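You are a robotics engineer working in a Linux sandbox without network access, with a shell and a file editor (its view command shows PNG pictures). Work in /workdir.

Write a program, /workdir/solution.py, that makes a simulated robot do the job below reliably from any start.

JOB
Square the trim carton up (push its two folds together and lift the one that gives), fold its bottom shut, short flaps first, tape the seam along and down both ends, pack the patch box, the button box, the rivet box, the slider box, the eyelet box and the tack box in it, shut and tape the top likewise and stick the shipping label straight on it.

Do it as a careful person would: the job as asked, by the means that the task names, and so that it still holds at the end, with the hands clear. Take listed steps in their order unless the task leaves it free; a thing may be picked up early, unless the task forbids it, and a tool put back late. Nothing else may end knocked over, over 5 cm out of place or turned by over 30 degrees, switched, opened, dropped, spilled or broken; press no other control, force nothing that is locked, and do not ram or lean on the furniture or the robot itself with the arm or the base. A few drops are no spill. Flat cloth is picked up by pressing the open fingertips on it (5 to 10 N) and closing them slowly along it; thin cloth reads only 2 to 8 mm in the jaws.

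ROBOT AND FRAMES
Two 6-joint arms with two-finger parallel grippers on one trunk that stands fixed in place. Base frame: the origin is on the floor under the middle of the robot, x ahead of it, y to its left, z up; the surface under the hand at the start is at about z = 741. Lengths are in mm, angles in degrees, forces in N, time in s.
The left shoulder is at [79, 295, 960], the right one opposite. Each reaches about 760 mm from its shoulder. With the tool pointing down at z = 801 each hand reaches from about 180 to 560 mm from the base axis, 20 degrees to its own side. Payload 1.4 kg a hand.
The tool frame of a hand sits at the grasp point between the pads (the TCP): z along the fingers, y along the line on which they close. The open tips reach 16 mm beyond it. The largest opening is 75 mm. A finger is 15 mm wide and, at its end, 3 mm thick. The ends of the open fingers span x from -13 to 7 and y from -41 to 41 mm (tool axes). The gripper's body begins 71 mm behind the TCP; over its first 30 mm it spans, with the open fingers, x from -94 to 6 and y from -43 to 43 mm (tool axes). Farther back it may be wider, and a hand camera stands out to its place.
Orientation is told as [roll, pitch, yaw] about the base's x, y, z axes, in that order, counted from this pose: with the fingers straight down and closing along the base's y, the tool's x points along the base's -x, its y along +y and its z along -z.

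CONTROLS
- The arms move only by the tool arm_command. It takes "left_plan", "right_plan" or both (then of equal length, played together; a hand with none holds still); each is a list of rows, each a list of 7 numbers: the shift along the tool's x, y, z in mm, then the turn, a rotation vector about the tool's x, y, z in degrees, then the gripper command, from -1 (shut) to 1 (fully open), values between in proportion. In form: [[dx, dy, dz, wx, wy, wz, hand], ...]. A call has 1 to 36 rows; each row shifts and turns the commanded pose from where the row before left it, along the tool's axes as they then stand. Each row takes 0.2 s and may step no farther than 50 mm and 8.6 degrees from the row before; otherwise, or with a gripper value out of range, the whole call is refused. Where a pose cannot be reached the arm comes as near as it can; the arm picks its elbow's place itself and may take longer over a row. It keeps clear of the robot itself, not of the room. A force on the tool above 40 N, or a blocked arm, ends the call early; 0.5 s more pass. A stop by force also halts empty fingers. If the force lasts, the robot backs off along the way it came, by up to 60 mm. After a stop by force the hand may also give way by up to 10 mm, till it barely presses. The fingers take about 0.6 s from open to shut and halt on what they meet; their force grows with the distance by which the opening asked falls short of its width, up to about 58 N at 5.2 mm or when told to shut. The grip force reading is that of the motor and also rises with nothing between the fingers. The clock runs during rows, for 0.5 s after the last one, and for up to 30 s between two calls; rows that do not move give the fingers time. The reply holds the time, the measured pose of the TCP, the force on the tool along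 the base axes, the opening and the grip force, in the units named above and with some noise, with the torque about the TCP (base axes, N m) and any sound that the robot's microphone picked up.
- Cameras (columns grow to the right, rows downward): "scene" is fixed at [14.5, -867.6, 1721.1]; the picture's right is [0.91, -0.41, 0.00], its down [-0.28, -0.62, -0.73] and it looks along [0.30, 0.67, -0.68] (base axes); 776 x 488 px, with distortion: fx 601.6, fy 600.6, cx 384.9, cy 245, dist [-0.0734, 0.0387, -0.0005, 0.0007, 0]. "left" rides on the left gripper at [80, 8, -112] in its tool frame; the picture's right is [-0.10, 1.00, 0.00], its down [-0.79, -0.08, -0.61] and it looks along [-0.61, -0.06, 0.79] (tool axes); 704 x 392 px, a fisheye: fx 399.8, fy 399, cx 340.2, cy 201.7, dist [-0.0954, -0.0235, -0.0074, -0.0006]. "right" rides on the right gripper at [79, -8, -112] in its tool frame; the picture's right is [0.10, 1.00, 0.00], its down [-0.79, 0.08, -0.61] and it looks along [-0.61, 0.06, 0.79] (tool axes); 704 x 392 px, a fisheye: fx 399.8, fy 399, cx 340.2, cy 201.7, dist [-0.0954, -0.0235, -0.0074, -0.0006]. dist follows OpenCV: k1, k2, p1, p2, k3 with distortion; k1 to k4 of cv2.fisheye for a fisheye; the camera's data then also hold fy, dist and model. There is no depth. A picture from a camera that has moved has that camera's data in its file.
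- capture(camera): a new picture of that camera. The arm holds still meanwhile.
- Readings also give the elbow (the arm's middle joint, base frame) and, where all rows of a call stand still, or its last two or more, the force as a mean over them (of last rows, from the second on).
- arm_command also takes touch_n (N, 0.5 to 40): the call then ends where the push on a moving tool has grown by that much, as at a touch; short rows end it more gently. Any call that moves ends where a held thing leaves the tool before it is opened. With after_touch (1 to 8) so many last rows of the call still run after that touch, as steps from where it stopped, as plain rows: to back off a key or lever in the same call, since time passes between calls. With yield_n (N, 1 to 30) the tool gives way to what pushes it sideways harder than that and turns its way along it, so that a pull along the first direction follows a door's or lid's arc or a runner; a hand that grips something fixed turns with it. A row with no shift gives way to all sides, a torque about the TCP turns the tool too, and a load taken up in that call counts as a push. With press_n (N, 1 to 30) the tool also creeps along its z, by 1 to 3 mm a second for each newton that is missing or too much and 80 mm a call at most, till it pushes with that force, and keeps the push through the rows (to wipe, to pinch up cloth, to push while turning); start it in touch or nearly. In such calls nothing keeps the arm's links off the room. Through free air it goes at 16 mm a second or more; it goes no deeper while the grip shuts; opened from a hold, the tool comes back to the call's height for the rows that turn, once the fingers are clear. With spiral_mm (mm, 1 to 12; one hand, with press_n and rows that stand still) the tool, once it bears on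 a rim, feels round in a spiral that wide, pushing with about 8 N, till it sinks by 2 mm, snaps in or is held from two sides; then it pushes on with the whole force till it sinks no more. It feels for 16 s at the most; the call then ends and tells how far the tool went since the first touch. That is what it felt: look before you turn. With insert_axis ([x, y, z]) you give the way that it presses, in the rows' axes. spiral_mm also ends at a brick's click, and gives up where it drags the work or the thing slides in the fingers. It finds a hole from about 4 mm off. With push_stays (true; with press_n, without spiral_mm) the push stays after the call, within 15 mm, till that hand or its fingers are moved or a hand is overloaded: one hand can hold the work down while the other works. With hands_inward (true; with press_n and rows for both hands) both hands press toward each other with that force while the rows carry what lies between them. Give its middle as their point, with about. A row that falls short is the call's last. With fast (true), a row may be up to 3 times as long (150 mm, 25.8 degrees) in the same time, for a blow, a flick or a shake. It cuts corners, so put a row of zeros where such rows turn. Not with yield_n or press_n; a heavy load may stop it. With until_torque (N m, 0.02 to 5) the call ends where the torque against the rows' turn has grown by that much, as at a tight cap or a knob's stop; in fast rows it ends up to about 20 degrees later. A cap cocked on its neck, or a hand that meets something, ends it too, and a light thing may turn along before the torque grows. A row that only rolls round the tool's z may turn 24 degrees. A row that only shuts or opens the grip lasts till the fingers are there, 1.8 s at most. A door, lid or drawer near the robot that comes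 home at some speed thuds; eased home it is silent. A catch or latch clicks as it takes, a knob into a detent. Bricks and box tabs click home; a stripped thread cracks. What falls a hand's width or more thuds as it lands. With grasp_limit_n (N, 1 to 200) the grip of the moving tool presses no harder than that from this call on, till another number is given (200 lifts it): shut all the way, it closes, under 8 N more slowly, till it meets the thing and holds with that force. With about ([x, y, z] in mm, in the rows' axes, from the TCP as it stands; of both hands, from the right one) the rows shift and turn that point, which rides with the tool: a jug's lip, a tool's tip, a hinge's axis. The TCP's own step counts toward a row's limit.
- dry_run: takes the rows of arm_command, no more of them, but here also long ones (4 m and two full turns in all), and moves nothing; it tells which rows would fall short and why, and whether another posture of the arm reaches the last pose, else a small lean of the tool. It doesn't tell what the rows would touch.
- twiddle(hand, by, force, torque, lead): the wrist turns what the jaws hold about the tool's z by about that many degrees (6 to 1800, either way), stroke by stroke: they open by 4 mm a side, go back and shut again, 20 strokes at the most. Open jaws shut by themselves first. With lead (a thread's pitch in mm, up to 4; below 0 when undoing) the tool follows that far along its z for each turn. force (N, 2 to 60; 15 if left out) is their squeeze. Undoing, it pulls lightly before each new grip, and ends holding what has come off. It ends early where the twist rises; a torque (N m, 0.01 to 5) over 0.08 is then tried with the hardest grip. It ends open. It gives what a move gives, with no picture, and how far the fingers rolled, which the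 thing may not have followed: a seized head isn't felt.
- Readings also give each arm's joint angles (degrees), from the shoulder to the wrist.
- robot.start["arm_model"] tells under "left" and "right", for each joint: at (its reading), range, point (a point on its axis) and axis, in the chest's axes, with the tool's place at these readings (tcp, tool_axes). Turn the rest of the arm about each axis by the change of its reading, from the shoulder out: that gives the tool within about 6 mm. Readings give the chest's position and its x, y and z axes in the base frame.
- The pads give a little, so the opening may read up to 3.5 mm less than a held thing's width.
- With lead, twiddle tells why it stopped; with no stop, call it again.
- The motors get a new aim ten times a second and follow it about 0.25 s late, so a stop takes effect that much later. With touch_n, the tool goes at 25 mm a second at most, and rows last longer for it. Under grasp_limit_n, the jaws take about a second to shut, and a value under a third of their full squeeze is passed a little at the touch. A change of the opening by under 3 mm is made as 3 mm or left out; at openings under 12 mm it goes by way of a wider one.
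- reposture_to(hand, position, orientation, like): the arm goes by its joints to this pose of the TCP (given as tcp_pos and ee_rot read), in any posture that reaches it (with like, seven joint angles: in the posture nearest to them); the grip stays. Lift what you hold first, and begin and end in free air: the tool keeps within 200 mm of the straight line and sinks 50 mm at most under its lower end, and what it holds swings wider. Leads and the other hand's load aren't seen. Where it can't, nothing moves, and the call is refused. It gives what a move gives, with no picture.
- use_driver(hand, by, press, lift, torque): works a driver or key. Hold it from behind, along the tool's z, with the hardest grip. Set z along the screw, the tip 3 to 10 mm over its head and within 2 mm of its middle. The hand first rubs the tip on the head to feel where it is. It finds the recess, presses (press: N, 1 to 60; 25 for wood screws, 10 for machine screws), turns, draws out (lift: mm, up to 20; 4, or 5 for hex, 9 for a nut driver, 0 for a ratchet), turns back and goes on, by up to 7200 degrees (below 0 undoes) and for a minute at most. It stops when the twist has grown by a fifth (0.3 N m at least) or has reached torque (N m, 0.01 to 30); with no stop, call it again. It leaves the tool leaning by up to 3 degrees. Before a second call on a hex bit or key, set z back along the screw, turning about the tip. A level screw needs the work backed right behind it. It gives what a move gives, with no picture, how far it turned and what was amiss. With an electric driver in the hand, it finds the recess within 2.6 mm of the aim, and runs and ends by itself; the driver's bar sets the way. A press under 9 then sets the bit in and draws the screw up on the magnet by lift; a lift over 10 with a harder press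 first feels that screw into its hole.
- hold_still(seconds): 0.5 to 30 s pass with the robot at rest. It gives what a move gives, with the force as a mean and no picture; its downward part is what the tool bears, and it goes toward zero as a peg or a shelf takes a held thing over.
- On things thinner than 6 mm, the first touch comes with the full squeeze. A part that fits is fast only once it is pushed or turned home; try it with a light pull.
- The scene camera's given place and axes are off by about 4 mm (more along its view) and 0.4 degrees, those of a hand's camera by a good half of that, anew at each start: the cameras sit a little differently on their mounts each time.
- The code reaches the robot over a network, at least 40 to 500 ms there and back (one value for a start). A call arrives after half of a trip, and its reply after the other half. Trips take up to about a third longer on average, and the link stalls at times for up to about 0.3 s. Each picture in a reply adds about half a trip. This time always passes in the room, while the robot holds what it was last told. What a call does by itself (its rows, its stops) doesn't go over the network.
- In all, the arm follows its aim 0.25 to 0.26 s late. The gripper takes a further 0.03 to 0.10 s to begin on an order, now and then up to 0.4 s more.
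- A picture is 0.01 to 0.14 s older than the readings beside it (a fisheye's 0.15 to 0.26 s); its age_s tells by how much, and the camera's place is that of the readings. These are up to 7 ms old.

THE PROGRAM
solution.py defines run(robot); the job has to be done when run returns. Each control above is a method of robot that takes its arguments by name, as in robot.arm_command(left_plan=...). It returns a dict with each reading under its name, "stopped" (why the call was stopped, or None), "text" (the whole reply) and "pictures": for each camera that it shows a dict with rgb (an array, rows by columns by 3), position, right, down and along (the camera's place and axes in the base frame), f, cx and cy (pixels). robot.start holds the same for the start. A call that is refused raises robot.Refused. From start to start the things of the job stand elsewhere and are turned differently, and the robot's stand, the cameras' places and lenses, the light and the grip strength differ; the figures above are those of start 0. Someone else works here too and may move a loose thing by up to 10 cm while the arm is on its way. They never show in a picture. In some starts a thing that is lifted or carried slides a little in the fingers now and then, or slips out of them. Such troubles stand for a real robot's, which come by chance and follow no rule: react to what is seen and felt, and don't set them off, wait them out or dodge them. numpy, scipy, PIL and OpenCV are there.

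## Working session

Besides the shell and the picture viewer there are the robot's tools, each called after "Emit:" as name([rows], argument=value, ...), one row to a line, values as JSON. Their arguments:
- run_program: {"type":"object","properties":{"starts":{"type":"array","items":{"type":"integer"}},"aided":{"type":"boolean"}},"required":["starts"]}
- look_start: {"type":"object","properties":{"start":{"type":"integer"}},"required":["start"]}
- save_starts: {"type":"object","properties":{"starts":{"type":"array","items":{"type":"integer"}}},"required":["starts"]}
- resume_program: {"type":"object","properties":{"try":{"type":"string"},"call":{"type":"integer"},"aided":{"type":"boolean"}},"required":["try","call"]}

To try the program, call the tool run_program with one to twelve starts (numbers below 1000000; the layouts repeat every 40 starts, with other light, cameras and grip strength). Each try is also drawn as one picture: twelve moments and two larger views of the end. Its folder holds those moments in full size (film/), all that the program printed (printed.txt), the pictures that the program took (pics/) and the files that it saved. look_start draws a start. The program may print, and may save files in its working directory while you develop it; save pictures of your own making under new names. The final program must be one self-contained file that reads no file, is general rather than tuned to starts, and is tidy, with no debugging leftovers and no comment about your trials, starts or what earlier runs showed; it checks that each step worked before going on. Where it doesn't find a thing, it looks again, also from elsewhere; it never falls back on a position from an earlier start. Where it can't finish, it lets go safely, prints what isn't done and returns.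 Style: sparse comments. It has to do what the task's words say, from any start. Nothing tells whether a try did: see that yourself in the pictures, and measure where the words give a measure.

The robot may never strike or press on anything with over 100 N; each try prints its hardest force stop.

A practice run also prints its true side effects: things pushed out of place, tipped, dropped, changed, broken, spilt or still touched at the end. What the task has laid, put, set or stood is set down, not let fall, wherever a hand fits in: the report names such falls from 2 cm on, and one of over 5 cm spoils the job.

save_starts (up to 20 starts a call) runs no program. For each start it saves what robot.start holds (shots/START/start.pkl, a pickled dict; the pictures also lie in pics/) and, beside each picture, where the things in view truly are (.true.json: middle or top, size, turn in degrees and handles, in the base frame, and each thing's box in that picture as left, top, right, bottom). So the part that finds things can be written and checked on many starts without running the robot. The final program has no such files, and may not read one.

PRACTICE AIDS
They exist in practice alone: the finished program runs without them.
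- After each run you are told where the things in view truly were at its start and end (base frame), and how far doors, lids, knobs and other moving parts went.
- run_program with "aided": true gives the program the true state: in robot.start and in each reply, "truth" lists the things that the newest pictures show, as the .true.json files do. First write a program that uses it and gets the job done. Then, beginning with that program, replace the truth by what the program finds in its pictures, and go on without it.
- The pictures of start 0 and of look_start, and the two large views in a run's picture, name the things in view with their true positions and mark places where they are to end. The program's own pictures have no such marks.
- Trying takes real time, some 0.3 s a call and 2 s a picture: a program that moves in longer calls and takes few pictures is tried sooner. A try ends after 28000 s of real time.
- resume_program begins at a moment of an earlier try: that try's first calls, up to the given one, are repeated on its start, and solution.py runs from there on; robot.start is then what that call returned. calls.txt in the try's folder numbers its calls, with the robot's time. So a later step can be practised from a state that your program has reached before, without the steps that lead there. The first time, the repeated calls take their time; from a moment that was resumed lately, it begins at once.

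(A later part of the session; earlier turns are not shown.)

Emit:
resume_program(try="runs/026_start7", call=58, aided=true)

```text
start 7: the program ran to its end; ended at 149 s after 50 calls; force stops 0; side effects: none; picture: runs/030_start7/film.png
truly, at the start (base frame, mm): trim carton middle [406.0, -35.0, 743.0], turned -93.0 degrees; patch box middle [633.0, 15.0, 759.0], turned -124.0 degrees; trim carton inside top [361.0, -33.0, 829.0], turned -93.0 degrees; button box middle [359.0, 185.0, 757.0], turned 148.0 degrees; rivet box middle [633.0, 206.0, 755.0], turned -108.0 degrees; slider box middle [594.0, 301.0, 755.0], turned -48.0 degrees; eyelet box middle [635.0, -131.0, 754.0], turned 81.0 degrees; tack box middle [361.0, 346.0, 754.0], turned 72.0 degrees; shipping label middle [516.0, -414.0, 815.0], turned -85.0 degrees; trim carton front bottom flap middle [312.0, -30.0, 743.0], turned to 0.0 degrees (shut 90.0, open 0.0); trim carton left bottom flap middle [318.0, 5.0, 750.0], turned to 0.0 degrees (shut 90.0, open 0.0); trim carton left wall middle [408.0, 1.0, 750.0], turned to 2.0 degrees (shut 90.0, open 0.0); trim carton back bottom flap middle [305.0, -200.0, 753.0], turned to 0.0 degrees (shut 90.0, open 0.0); trim carton back wall middle [398.0, -204.0, 753.0], turned to 178.0 degrees (shut 90.0, open 0.0); trim carton right bottom flap middle [307.0, -235.0, 746.0], turned to -0.0 degrees (shut 90.0, open 0.0); trim carton right wall middle [397.0, -240.0, 746.0], turned to 2.0 degrees (shut 90.0, open 0.0)
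truly, at the end (base frame, mm): trim carton middle [336.0, 31.0, 877.0], turned -88.0 degrees; patch box middle [633.0, 15.0, 759.0], turned -124.0 degrees; trim carton inside top [423.0, 33.0, 922.0], turned -88.0 degrees; button box middle [358.0, 188.0, 757.0], turned 149.0 degrees; rivet box middle [633.0, 206.0, 755.0], turned -108.0 degrees; slider box middle [594.0, 301.0, 755.0], turned -48.0 degrees; eyelet box middle [635.0, -131.0, 754.0], turned 81.0 degrees; tack box middle [361.0, 346.0, 754.0], turned 72.0 degrees; shipping label middle [516.0, -414.0, 815.0], turned -85.0 degrees; trim carton left bottom flap middle [418.0, 125.0, 963.0], turned to 25.9 degrees (shut 90.0, open 0.0); trim carton left wall middle [420.0, 143.0, 877.0], turned to 82.2 degrees (shut 90.0, open 0.0); trim carton right bottom flap middle [427.0, -82.0, 964.0], turned to 24.3 degrees (shut 90.0, open 0.0); trim carton right wall middle [426.0, -100.0, 877.0], turned to 82.2 degrees (shut 90.0, open 0.0); trim carton front bottom flap middle [335.0, 31.0, 971.0], turned to -1.3 degrees (shut 90.0, open 0.0); trim carton back bottom flap middle [511.0, 13.0, 971.0], turned to -2.9 degrees (shut 90.0, open 0.0); trim carton left top flap middle [420.0, 144.0, 788.0], turned to -0.5 degrees (shut 90.0, open 0.0)
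truly, parts that move: trim carton front bottom flap turns from 90 (shut) to 0 (open) degrees: 0 at the start, -1.3 to 0.5 on the way, -1.3 at the end; trim carton left bottom flap turns from 90 (shut) to 0 (open) degrees: 0 at the start, 0 to 52.8 on the way, 25.9 at the end; trim carton left wall turns from 90 (shut) to 0 (open) degrees: 2 at the start, 2 to 92 on the way, 82.2 at the end; trim carton back bottom flap turns from 90 (shut) to 0 (open) degrees: 0 at the start, -2.9 to 0 on the way, -2.9 at the end; trim carton back wall turns from 90 (shut) to 0 (open) degrees: 178 at the start, 89.4 to 178 on the way, 97.8 at the end; trim carton right bottom flap turns from 90 (shut) to 0 (open) degrees: -0 at the start, -0 to 50.5 on the way, 24.3 at the end; trim carton right wall turns from 90 (shut) to 0 (open) degrees: 2 at the start, 2 to 92 on the way, 82.2 at the end; trim carton left top flap turns from 90 (shut) to 0 (open) degrees: -0.5 at the start, -0.5 to -0.5 on the way, -0.5 at the end
```

```bash
cd /workdir; ./last.sh | paste - - | cut -c1-170
```

```text
/workdir/runs/030_start7	      C 401,3,877 e1 4,100,0 e3 0,0,-100 2 bbf=-2 lw=88 rw=88
   #60 -32 85 at -32,84 H,V 0,-1	      C 401,3,877 e1 4,100,0 e3 0,0,-100 2 bbf=-2 lw=88 rw=88
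   #62 -28 64 at -27,66 H,V -1,8	      C 402,2,877 e1 4,100,0 e3 0,0,-100 2 bbf=-2 lbf=2 lw=88 rw=88
   #64 -10 62 at -3,61 H,V -1,9	      C 404,2,877 e1 4,100,0 e3 0,0,-100 2 bbf=-2 lbf=16 lw=88 rw=88
   #66 10 56 at 20,41 H,V -1,5	      C 403,2,877 e1 4,100,0 e3 0,0,-100 2 bbf=-2 lbf=38 lw=88 rw=88
   #68 28 46 at 30,27 H,V 0,3	      C 403,2,877 e1 4,100,0 e3 0,0,-100 2 bbf=-2 lbf=49 lw=88 rw=88
   #70 44 32 at 38,19 H,V 1,4	      C 403,-2,877 e1 3,100,0 e3 0,0,-100 1 bbf=-2 bw=89 lbf=53 lw=91 rw=91
   #72 52 15 at 39,16 H,V 2,9	      C 405,-15,877 e1 3,100,0 e3 0,0,-100 2 bbf=-2 lbf=44 lw=92 rw=92
   #74 52 0 at 40,1 H,V 1,9	      C 406,-36,877 e1 2,100,0 e3 0,0,-100 2 bbf=-2 lbf=36 lw=92 rw=92
   #76 52 -18 at 39,-3 H,V 2,14	      C 407,-36,877 e1 2,100,0 e3 0,0,-100 2 bbf=-2 lbf=30 lw=92 rw=92
   #78 50 10 at 48,12 H,V 0,1	      C 409,-42,877 e1 4,100,0 e3 0,0,-100 1 bbf=-2 lbf=26 lw=91 rw=91
   #80 20 80 at 22,77 H,V -1,-1	      C 408,-42,877 e1 3,100,0 e3 0,0,-100 0 bbf=-2 bw=89 lbf=26 lw=91 rw=91
   #82 -60 80 at -59,77 H,V 0,-1	      C 408,-42,877 e1 3,100,0 e3 0,0,-100 0 bbf=-2 bw=89 lbf=26 lw=91 rw=91
   #84 -32 85 at -32,86 H,V 0,0	      C 408,-42,877 e1 3,100,0 e3 0,0,-100 1 bbf=-2 bw=89 lbf=26 lw=91 rw=91
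   #86 -28 64 at -31,57 H,V 0,6	      C 410,-42,877 e1 3,100,0 e3 0,0,-100 1 bbf=-2 bw=90 lbf=26 lw=90 rw=90
   #88 -10 62 at -11,54 H,V 1,7	      C 412,-41,877 e1 4,100,0 e3 0,0,-100 1 bbf=-2 bw=90 lbf=26 lw=90 rbf=13 rw=90
   #90 10 56 at 11,46 H,V 0,6	      C 413,-40,877 e1 4,100,0 e3 0,0,-100 1 bbf=-2 bw=91 lbf=26 lw=89 rbf=28 rw=89
   #92 28 46 at 29,32 H,V 0,4	      C 413,-40,877 e1 4,100,0 e3 0,0,-100 1 bbf=-2 bw=91 lbf=26 lw=89 rbf=44 rw=89
   #94 44 32 at 41,21 H,V 1,4	      C 413,-31,877 e1 5,100,0 e3 0,0,-100 4 bbf=-2 bw=94 lbf=26 lw=86 rbf=50 rw=86
   #96 52 15 at 49,7 H,V 1,6	      C 416,6,877 e1 2,100,0 e3 1,0,-100 5 bbf=-2 bw=96 lbf=26 lw=84 rbf=42 rw=84
   #98 52 0 at 43,-1 H,V 1,8	      C 420,18,877 e1 2,100,0 e3 1,0,-100 6 bbf=-3 bw=97 lbf=26 lw=83 rbf=33 rw=83
   #100 52 -18 at 46,-8 H,V 2,12	      C 424,20,877 e1 1,100,0 e3 1,0,-100 6 bbf=-3 bw=98 lbf=26 lw=82 rbf=28 rw=82
   #102 50 10 at 48,7 H,V 0,-1	      C 423,21,877 e1 0,100,0 e3 1,0,-100 6 bbf=-3 bw=98 lbf=26 lw=82 rbf=24 rw=82
   #104 20 80 at 19,79 H,V 0,0	      C 422,23,877 e1 1,100,0 e3 -1,0,-100 6 bbf=-3 lbf=26 lw=82 rbf=24 rw=82
   #106 -60 80 at -61,81 H,V 0,0	      C 422,23,877 e1 1,100,0 e3 -1,0,-100 6 bbf=-3 lbf=26 lw=82 rbf=24 rw=82
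      C 422,23,877 e1 1,100,0 e3 -1,0,-100 6 bbf=-3 lbf=26 lw=82 rbf=24 rw=82	
```

```bash
cd /workdir; cat >> bot0.py <<'EOF'
def hand_at(c, w, half, Z, d, h, l, tilt, x):
    R = turn(w, tilt) @ axes(-EZ*cos(l) - w*sin(l), w)
    return c + w*(half-d) + EZ*(Z+h) - R@V(x,0,16), R, -1
def stepto(b, c, half, Z, step=8, **hands):
    """hands: side=(w, d, h, lean, tilt, corner x, H, V)"""
    tg = {s: bend(b, s, hand_at(c, v[0], half, Z, *v[1:6]), -v[0]*v[6] - EZ*v[7], V(v[5],0,16)) for s, v in hands.items()}
    b.go(step=step, **tg)
    out = ""
    for s, v in hands.items():
        w, tp = v[0], V(v[5],0,16)
        p, R = b.pose(s); P = p + R@tp - c; f = force(b, s, tp)
        out += " %s %d,%d at %s F %s |" % (s[0], v[1], v[2], I(V(half - P@w, P[2] - Z)), I(V(-f@w, -f[2])))
    print("   #%d"%b.r.n, out)
EOF
cat > t1.py <<'EOF'
def run(robot):
    b = mkbot(robot); assume(b,(401,2,877),rz(-2)@EY,-EZ)
    b.look()
    b.quiet = True
    c,m,n,Z,g = walls(b); Z -= 3
    W = {"left": m, "right": -m}; T = {"left": -1, "right": 1}
    fl = {}
    def go(step=8, **h):
        for s, v in h.items():
            if v[0] > -12: fl[s[0]+"b"] = max(0, math.degrees(math.atan2(v[0], v[1]))) + 10 * (v[1] > 45)
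        stepto(b, c, 121, Z, step, **{s: (W[s], v[0], v[1], v[2], v[3]*T[s], *v[4:]) for s, v in h.items()})
        assume(b,(401,2,877),rz(-2)@EY,-EZ,**fl); b.look()
    A = [(-17,66,8,22,-13,0,6),(0,64,8,20,-13,2,7),(18,60,8,18,-13,2.5,6),(39,50,10,14,-13,4,4),(52,34,15,8,-13,3,5),(56,16,25,0,-3,1.5,6),(50,2,38,0,7,0,7)]
    go(30, left=(-25,88,8,26,-13,0,0), right=(-25,-25,50,0,-13,0,0))
    for a in A: go(left=a, right=(-2,-25,50,0,-13,a[5],0))
    go(30, right=(-35,0,45,0,-13,0,0))
    go(30, right=(-25,88,8,26,-13,0,0))
    for a in A[:-1]+[(50,2,30,0,7,0,7)]: go(right=a)
    for a in [(48,-20,27,0,7,-2,7),(40,-36,24,0,7,-4,5.5),(31,-46,21,0,7,-6,4.5)]: go(left=a, right=a)
    for a in [(45,-20,27,0,7,0,0),(45,40,27,0,7,0,0),(0,90,27,10,7,0,0)]: go(15,left=a, right=a)
    b.look("left")
EOF
python3 mk.py t1.py runs/026_start7 58 | grep -v "^! #[0-9]*\( [lr]:finger-[lr]bf=[-0-9]*\)*$"
```

```text
mock ok, 36 s
! #64 l:finger-lbf=-1 r:finger-rbf=-1 r:finger-rw=11
! #66 l:finger-lbf=-2 r:finger-rw=11 r:finger-rbf=-2
! #68 l:finger-lbf=-2 r:finger-rw=10 r:finger-rbf=-2
! #70 l:finger-lbf=-2 r:finger-rw=10 r:finger-rbf=-2
! #72 l:finger-lbf=-2 r:finger-rw=11 r:finger-rbf=-2
! #94 l:finger-lbf=-2 r:finger-rbf=-2 l:finger-lw=6 r:finger-rw=5
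! #96 l:finger-lw=-2 l:finger-lbf=-2 r:finger-rw=-1 r:finger-rbf=-2
! #98 l:finger-lw=-2 l:finger-lbf=-2 r:finger-rw=-2 r:finger-rbf=-2
! #100 l:finger-lw=-2 l:finger-lbf=-2 r:finger-rw=-1 r:finger-rbf=-2
```

```bash
cd /workdir; sed -i 's/-25,50,0,-13/-25,58,0,-13/g' t1.py; python3 mk.py t1.py runs/026_start7 58 | head -1
```

```text
mock ok, 36 s
```

Emit:
resume_program(try="runs/026_start7", call=58, aided=true)

```text
start 7: the program ran to its end; ended at 140 s after 48 calls; force stops 0; side effects: tc carton back bottom is still touched; tc carton right bottom is still touched; picture: runs/031_start7/film.png
truly, at the start (base frame, mm): trim carton middle [406.0, -35.0, 743.0], turned -93.0 degrees; patch box middle [633.0, 15.0, 759.0], turned -124.0 degrees; trim carton inside top [361.0, -33.0, 829.0], turned -93.0 degrees; button box middle [359.0, 185.0, 757.0], turned 148.0 degrees; rivet box middle [633.0, 206.0, 755.0], turned -108.0 degrees; slider box middle [594.0, 301.0, 755.0], turned -48.0 degrees; eyelet box middle [635.0, -131.0, 754.0], turned 81.0 degrees; tack box middle [361.0, 346.0, 754.0], turned 72.0 degrees; shipping label middle [516.0, -414.0, 815.0], turned -85.0 degrees; trim carton front bottom flap middle [312.0, -30.0, 743.0], turned to 0.0 degrees (shut 90.0, open 0.0); trim carton left bottom flap middle [318.0, 5.0, 750.0], turned to 0.0 degrees (shut 90.0, open 0.0); trim carton left wall middle [408.0, 1.0, 750.0], turned to 2.0 degrees (shut 90.0, open 0.0); trim carton back bottom flap middle [305.0, -200.0, 753.0], turned to 0.0 degrees (shut 90.0, open 0.0); trim carton back wall middle [398.0, -204.0, 753.0], turned to 178.0 degrees (shut 90.0, open 0.0); trim carton right bottom flap middle [307.0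, -235.0, 746.0], turned to -0.0 degrees (shut 90.0, open 0.0); trim carton right wall middle [397.0, -240.0, 746.0], turned to 2.0 degrees (shut 90.0, open 0.0)
truly, at the end (base frame, mm): trim carton middle [273.0, -26.0, 877.0], turned -96.0 degrees; patch box middle [633.0, 15.0, 759.0], turned -124.0 degrees; button box middle [358.0, 188.0, 757.0], turned 149.0 degrees; rivet box middle [633.0, 206.0, 755.0], turned -108.0 degrees; slider box middle [594.0, 301.0, 755.0], turned -48.0 degrees; eyelet box middle [635.0, -131.0, 754.0], turned 81.0 degrees; shipping label middle [516.0, -414.0, 815.0], turned -85.0 degrees; trim carton left bottom flap middle [342.0, 94.0, 982.0], turned to 16.1 degrees (shut 90.0, open 0.0); trim carton right bottom flap middle [315.0, -121.0, 992.0], turned to 19.7 degrees (shut 90.0, open 0.0); trim carton back bottom flap middle [418.0, -11.0, 1021.0], turned to -11.6 degrees (shut 90.0, open 0.0); trim carton left wall middle [369.0, 99.0, 897.0], turned to 97.8 degrees (shut 90.0, open 0.0); trim carton right wall middle [342.0, -143.0, 911.0], turned to 97.8 degrees (shut 90.0, open 0.0); trim carton back wall middle [438.0, -18.0, 931.0], turned to 82.2 degrees (shut 90.0, open 0.0); trim carton front bottom flap middle [237.0, -17.0, 963.0], turned to -10.8 degrees (shut 90.0, open 0.0); trim carton right top flap middle [370.0, -151.0, 826.0], turned to 0.0 degrees (shut 90.0, open 0.0); trim carton left top flap middle [397.0, 91.0, 812.0], turned to -0.6 degrees (shut 90.0, open 0.0)
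truly, parts that move: trim carton front bottom flap turns from 90 (shut) to 0 (open) degrees: 0 at the start, -22.7 to 0.5 on the way, -10.8 at the end; trim carton left bottom flap turns from 90 (shut) to 0 (open) degrees: 0 at the start, 0 to 34.2 on the way, 16.1 at the end; trim carton left wall turns from 90 (shut) to 0 (open) degrees: 2 at the start, 2 to 128.1 on the way, 97.8 at the end; trim carton back bottom flap turns from 90 (shut) to 0 (open) degrees: 0 at the start, -22.1 to 0 on the way, -11.6 at the end; trim carton back wall turns from 90 (shut) to 0 (open) degrees: 178 at the start, 52 to 178 on the way, 82.2 at the end; trim carton right bottom flap turns from 90 (shut) to 0 (open) degrees: -0 at the start, -0 to 36.3 on the way, 19.7 at the end; trim carton right wall turns from 90 (shut) to 0 (open) degrees: 2 at the start, 2 to 128 on the way, 97.8 at the end; trim carton left top flap turns from 90 (shut) to 0 (open) degrees: -0.5 at the start, -0.6 to -0.5 on the way, -0.6 at the end
```

```bash
cd /workdir; ./last.sh | paste - - | sed 's/ e3 [^ ]* [0-9]*//; s/  */ /g' | cut -c1-170
```

```text
/workdir/runs/031_start7	 C 401,3,877 e1 4,100,0 bbf=-2 lw=88 rw=88
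 #60 l -25,88 at -26,88 F 0,-1 | r -25,-25 at -26,-20 F 2,2 |	 C 401,2,877 e1 4,100,0 bbf=-2 bw=92 lw=88 rw=88
 #62 l -17,66 at -24,49 F 0,2 | r -2,-25 at -4,-23 F 2,2 |	 C 401,2,877 e1 4,100,0 bbf=-2 bw=92 lw=88 rw=88
 #64 l 0,64 at -3,43 F 1,1 | r -2,-25 at -1,-23 F 2,1 |	 C 401,-1,877 e1 4,100,0 bbf=-2 bw=92 lbf=9 lw=88 rw=88
 #66 l 18,60 at 12,42 F 2,1 | r -2,-25 at -2,-24 F 3,0 |	 C 403,-1,877 e1 1,100,0 bbf=-2 bw=88 lbf=15 lw=92 rw=92
 #68 l 39,50 at 41,42 F 3,2 | r -2,-25 at -2,-24 F 4,0 |	 C 405,1,882 e1 -1,100,4 bbf=-2 bw=82 lbf=28 lw=98 rw=98
 #70 l 52,34 at 41,28 F 4,5 | r -2,-25 at -3,-24 F 3,0 |	 C 406,-3,877 e1 3,100,0 bbf=-3 lbf=30 lw=99 rw=99
 #72 l 56,16 at 34,11 F 5,6 | r -2,-25 at -8,-27 F 4,0 |	 C 406,-11,877 e1 4,100,0 bbf=-6 lbf=28 lw=105 rw=105
 #74 l 50,2 at 28,-7 F 4,8 | r -2,-25 at -10,-28 F 3,1 |	 C 400,-12,877 e1 10,99,-1 bbf=-6 bw=68 lbf=19 lw=112 rw=112
 #76 r -35,0 at -37,-2 F 0,1 |	 C 401,-22,877 e1 11,99,0 bbf=-6 lbf=16 lw=109 rw=109
 #78 r -25,88 at -25,86 F 0,-1 |	 C 403,-23,878 e1 10,99,-1 bbf=-6 lbf=16 lw=109 rw=109
 #80 r -17,66 at -23,71 F 1,10 |	 C 405,-21,877 e1 8,100,0 bbf=-6 bw=71 lbf=16 lw=109 rbf=2 rw=109
 #82 r 0,64 at -6,69 F 3,10 |	 C 408,-21,877 e1 8,100,0 bbf=-6 bw=71 fbf=-3 lbf=16 lw=109 rbf=15 rw=109
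 #84 r 18,60 at 11,63 F 3,9 |	 C 410,-21,877 e1 8,100,0 bbf=-6 bw=72 fbf=-7 lbf=16 lw=108 rbf=27 rw=108
 #86 r 39,50 at 29,55 F 6,6 |	 C 396,-19,877 e1 13,99,0 bbf=-6 bw=67 fbf=-14 lbf=16 lw=113 rbf=34 rw=113
 #88 r 52,34 at 30,34 F 7,6 |	 C 383,-14,877 e1 21,98,0 bbf=-7 bw=60 fbf=-19 lbf=16 lw=120 rbf=36 rw=120
 #90 r 56,16 at 27,22 F 7,11 |	 C 374,-10,877 e1 27,96,-1 bbf=-8 bw=55 fbf=-19 lbf=16 lw=125 rbf=31 rw=125
 #92 r 50,2 at 28,10 F 5,12 |	 C 370,-7,877 e1 24,97,0 bbf=-14 bw=52 fbf=-19 lbf=17 lw=128 rbf=30 rw=128
 #94 l 48,-20 at 30,-6 F 2,16 | r 48,-20 at 29,3 F 4,19 |	 C 371,-7,877 e1 24,97,0 bbf=-16 bw=52 fbf=-21 lbf=25 lw=128 rbf=33 rw=128
 #96 l 40,-36 at 29,-7 F 0,21 | r 40,-36 at 27,-2 F 2,21 |	 C 373,-8,877 e1 24,97,0 bbf=-15 bw=52 fbf=-23 lbf=24 lw=128 rbf=35 rw=128
 #98 l 31,-46 at 20,-24 F -3,15 | r 31,-46 at 24,-3 F -1,23 |	 C 380,-6,877 e1 31,95,-3 bbf=-22 bw=52 lbf=34 lw=128 rbf=36 rw=128
 #100 l 45,-20 at 26,-21 F 3,1 | r 45,-20 at 29,-1 F 5,9 |	 C 378,-6,877 e1 31,95,-3 bbf=-22 bw=52 lbf=33 lw=128 rbf=36 rw=128
 #102 l 45,40 at 35,36 F 1,-1 | r 45,40 at 33,40 F 2,1 |	 C 372,-10,885 e1 27,96,-7 bbf=-12 bw=54 fbf=-13 lbf=21 lw=126 rbf=23 rw=126
 #104 l 0,90 at 1,88 F 0,-1 | r 0,90 at 1,89 F 0,0 |	 C 355,-22,904 e1 7,99,-7 bbf=-12 bw=82 fbf=-11 lbf=16 lw=98 rbf=20 rw=98
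 C 356,-21,904 e1 7,100,-7 bbf=-12 bw=82 fbf=-11 lbf=16 lw=98 rbf=20 rw=98	
```

```bash
cd /workdir; cat > k9.py <<'EOF'
from dev import *
import geo
cos = lambda a: math.cos(math.radians(a)); sin = lambda a: math.sin(math.radians(a))
P0,L0=geo.hand_pts(0,'left'); K=(L0!='tip')
def R_of(w,beta,tilt,roll):
    # slope direction fixed in the plane across the hinge, hand turned about the slope by tilt and about the plate normal by roll
    l=45-beta
    R=axes(-EZ*cos(l)-w*sin(l),w)
    s=-w*sin(beta)+EZ*cos(beta); nn=w*cos(beta)+EZ*sin(beta)
    return turn(nn,roll)@turn(s,tilt)@R
def test(side,c,yaw,Z,beta,tilt,roll,off,half=121,dirn=None):
    m=rz(yaw)@V(0,1,0); sg=1 if side=='left' else -1; w=m*sg; n=np.cross(m,EZ)
    R=R_of(w,beta,-sg*tilt,sg*roll); q=None; mg=99; cl=99
    B=[b for b in geo.carton_boxes(V(*c,Z-47),np.column_stack([m,np.cross(-EZ,m),-EZ]),{}) if b[0] in('fbf','bbf',)]
    for d,h in ((-25,90),(19,63),(41,44),(54,24),(54,10)):
        p=V(*c,Z)+n*off+w*(half-d)+EZ*h-R@V(-13,0,16)
        q,e=reach(side,p,R) if q is None else KIN[side].ik(p,R,q,15)
        if e>1: return None
        mg=min(mg,KIN[side].margin(q)); P=P0[K]@R.T+p
        cl=min(cl,min(geo.dist(P,b).min() for b in B))
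    return mg,cl
if __name__=='__main__':
  for c in [(400,0),(350,0),(400,-60),(400,60),(450,0)]:
   for yaw in (0,):
    res=[]
    for tilt in (0,15,30,45,60):
      for roll in (-30,-15,0,15,30,45):
        for off in (0,20,40,55):
            r=test('left',c,yaw,924,66,tilt,roll,off)
            if r: res.append((round(min(r[0]*1.5,r[1])),round(r[0]),round(r[1]),tilt,roll,off))
    print(c,yaw,sorted(res)[::-1][:5])
EOF
time python3 k9.py
```

```text
(400, 0) 0 [(17, 11, 17, 0, -30, 40), (16, 11, 24, 0, -30, 55), (-1, 12, -1, 0, -30, 20), (-2, 12, -2, 0, -30, 0)]
(350, 0) 0 [(18, 12, 24, 0, -30, 55), (17, 12, 17, 0, -30, 40), (-1, 11, -1, 0, -30, 20), (-2, 10, -2, 0, -30, 0)]
(400, -60) 0 [(-1, 2, -1, 0, -30, 20), (-2, 3, -2, 0, -30, 0)]
(400, 60) 0 [(24, 18, 24, 0, -30, 55), (17, 18, 17, 0, -30, 40), (4, 3, 7, 0, -15, 0), (4, 3, 4, 15, -30, 20), (3, 2, 27, 0, -15, 20)]
(450, 0) 0 [(11, 7, 17, 0, -30, 40), (7, 5, 24, 0, -30, 55), (-1, 10, -1, 0, -30, 20), (-2, 11, -2, 0, -30, 0)]
real	0m18.192s
user	0m18.243s
sys	0m0.076s
```

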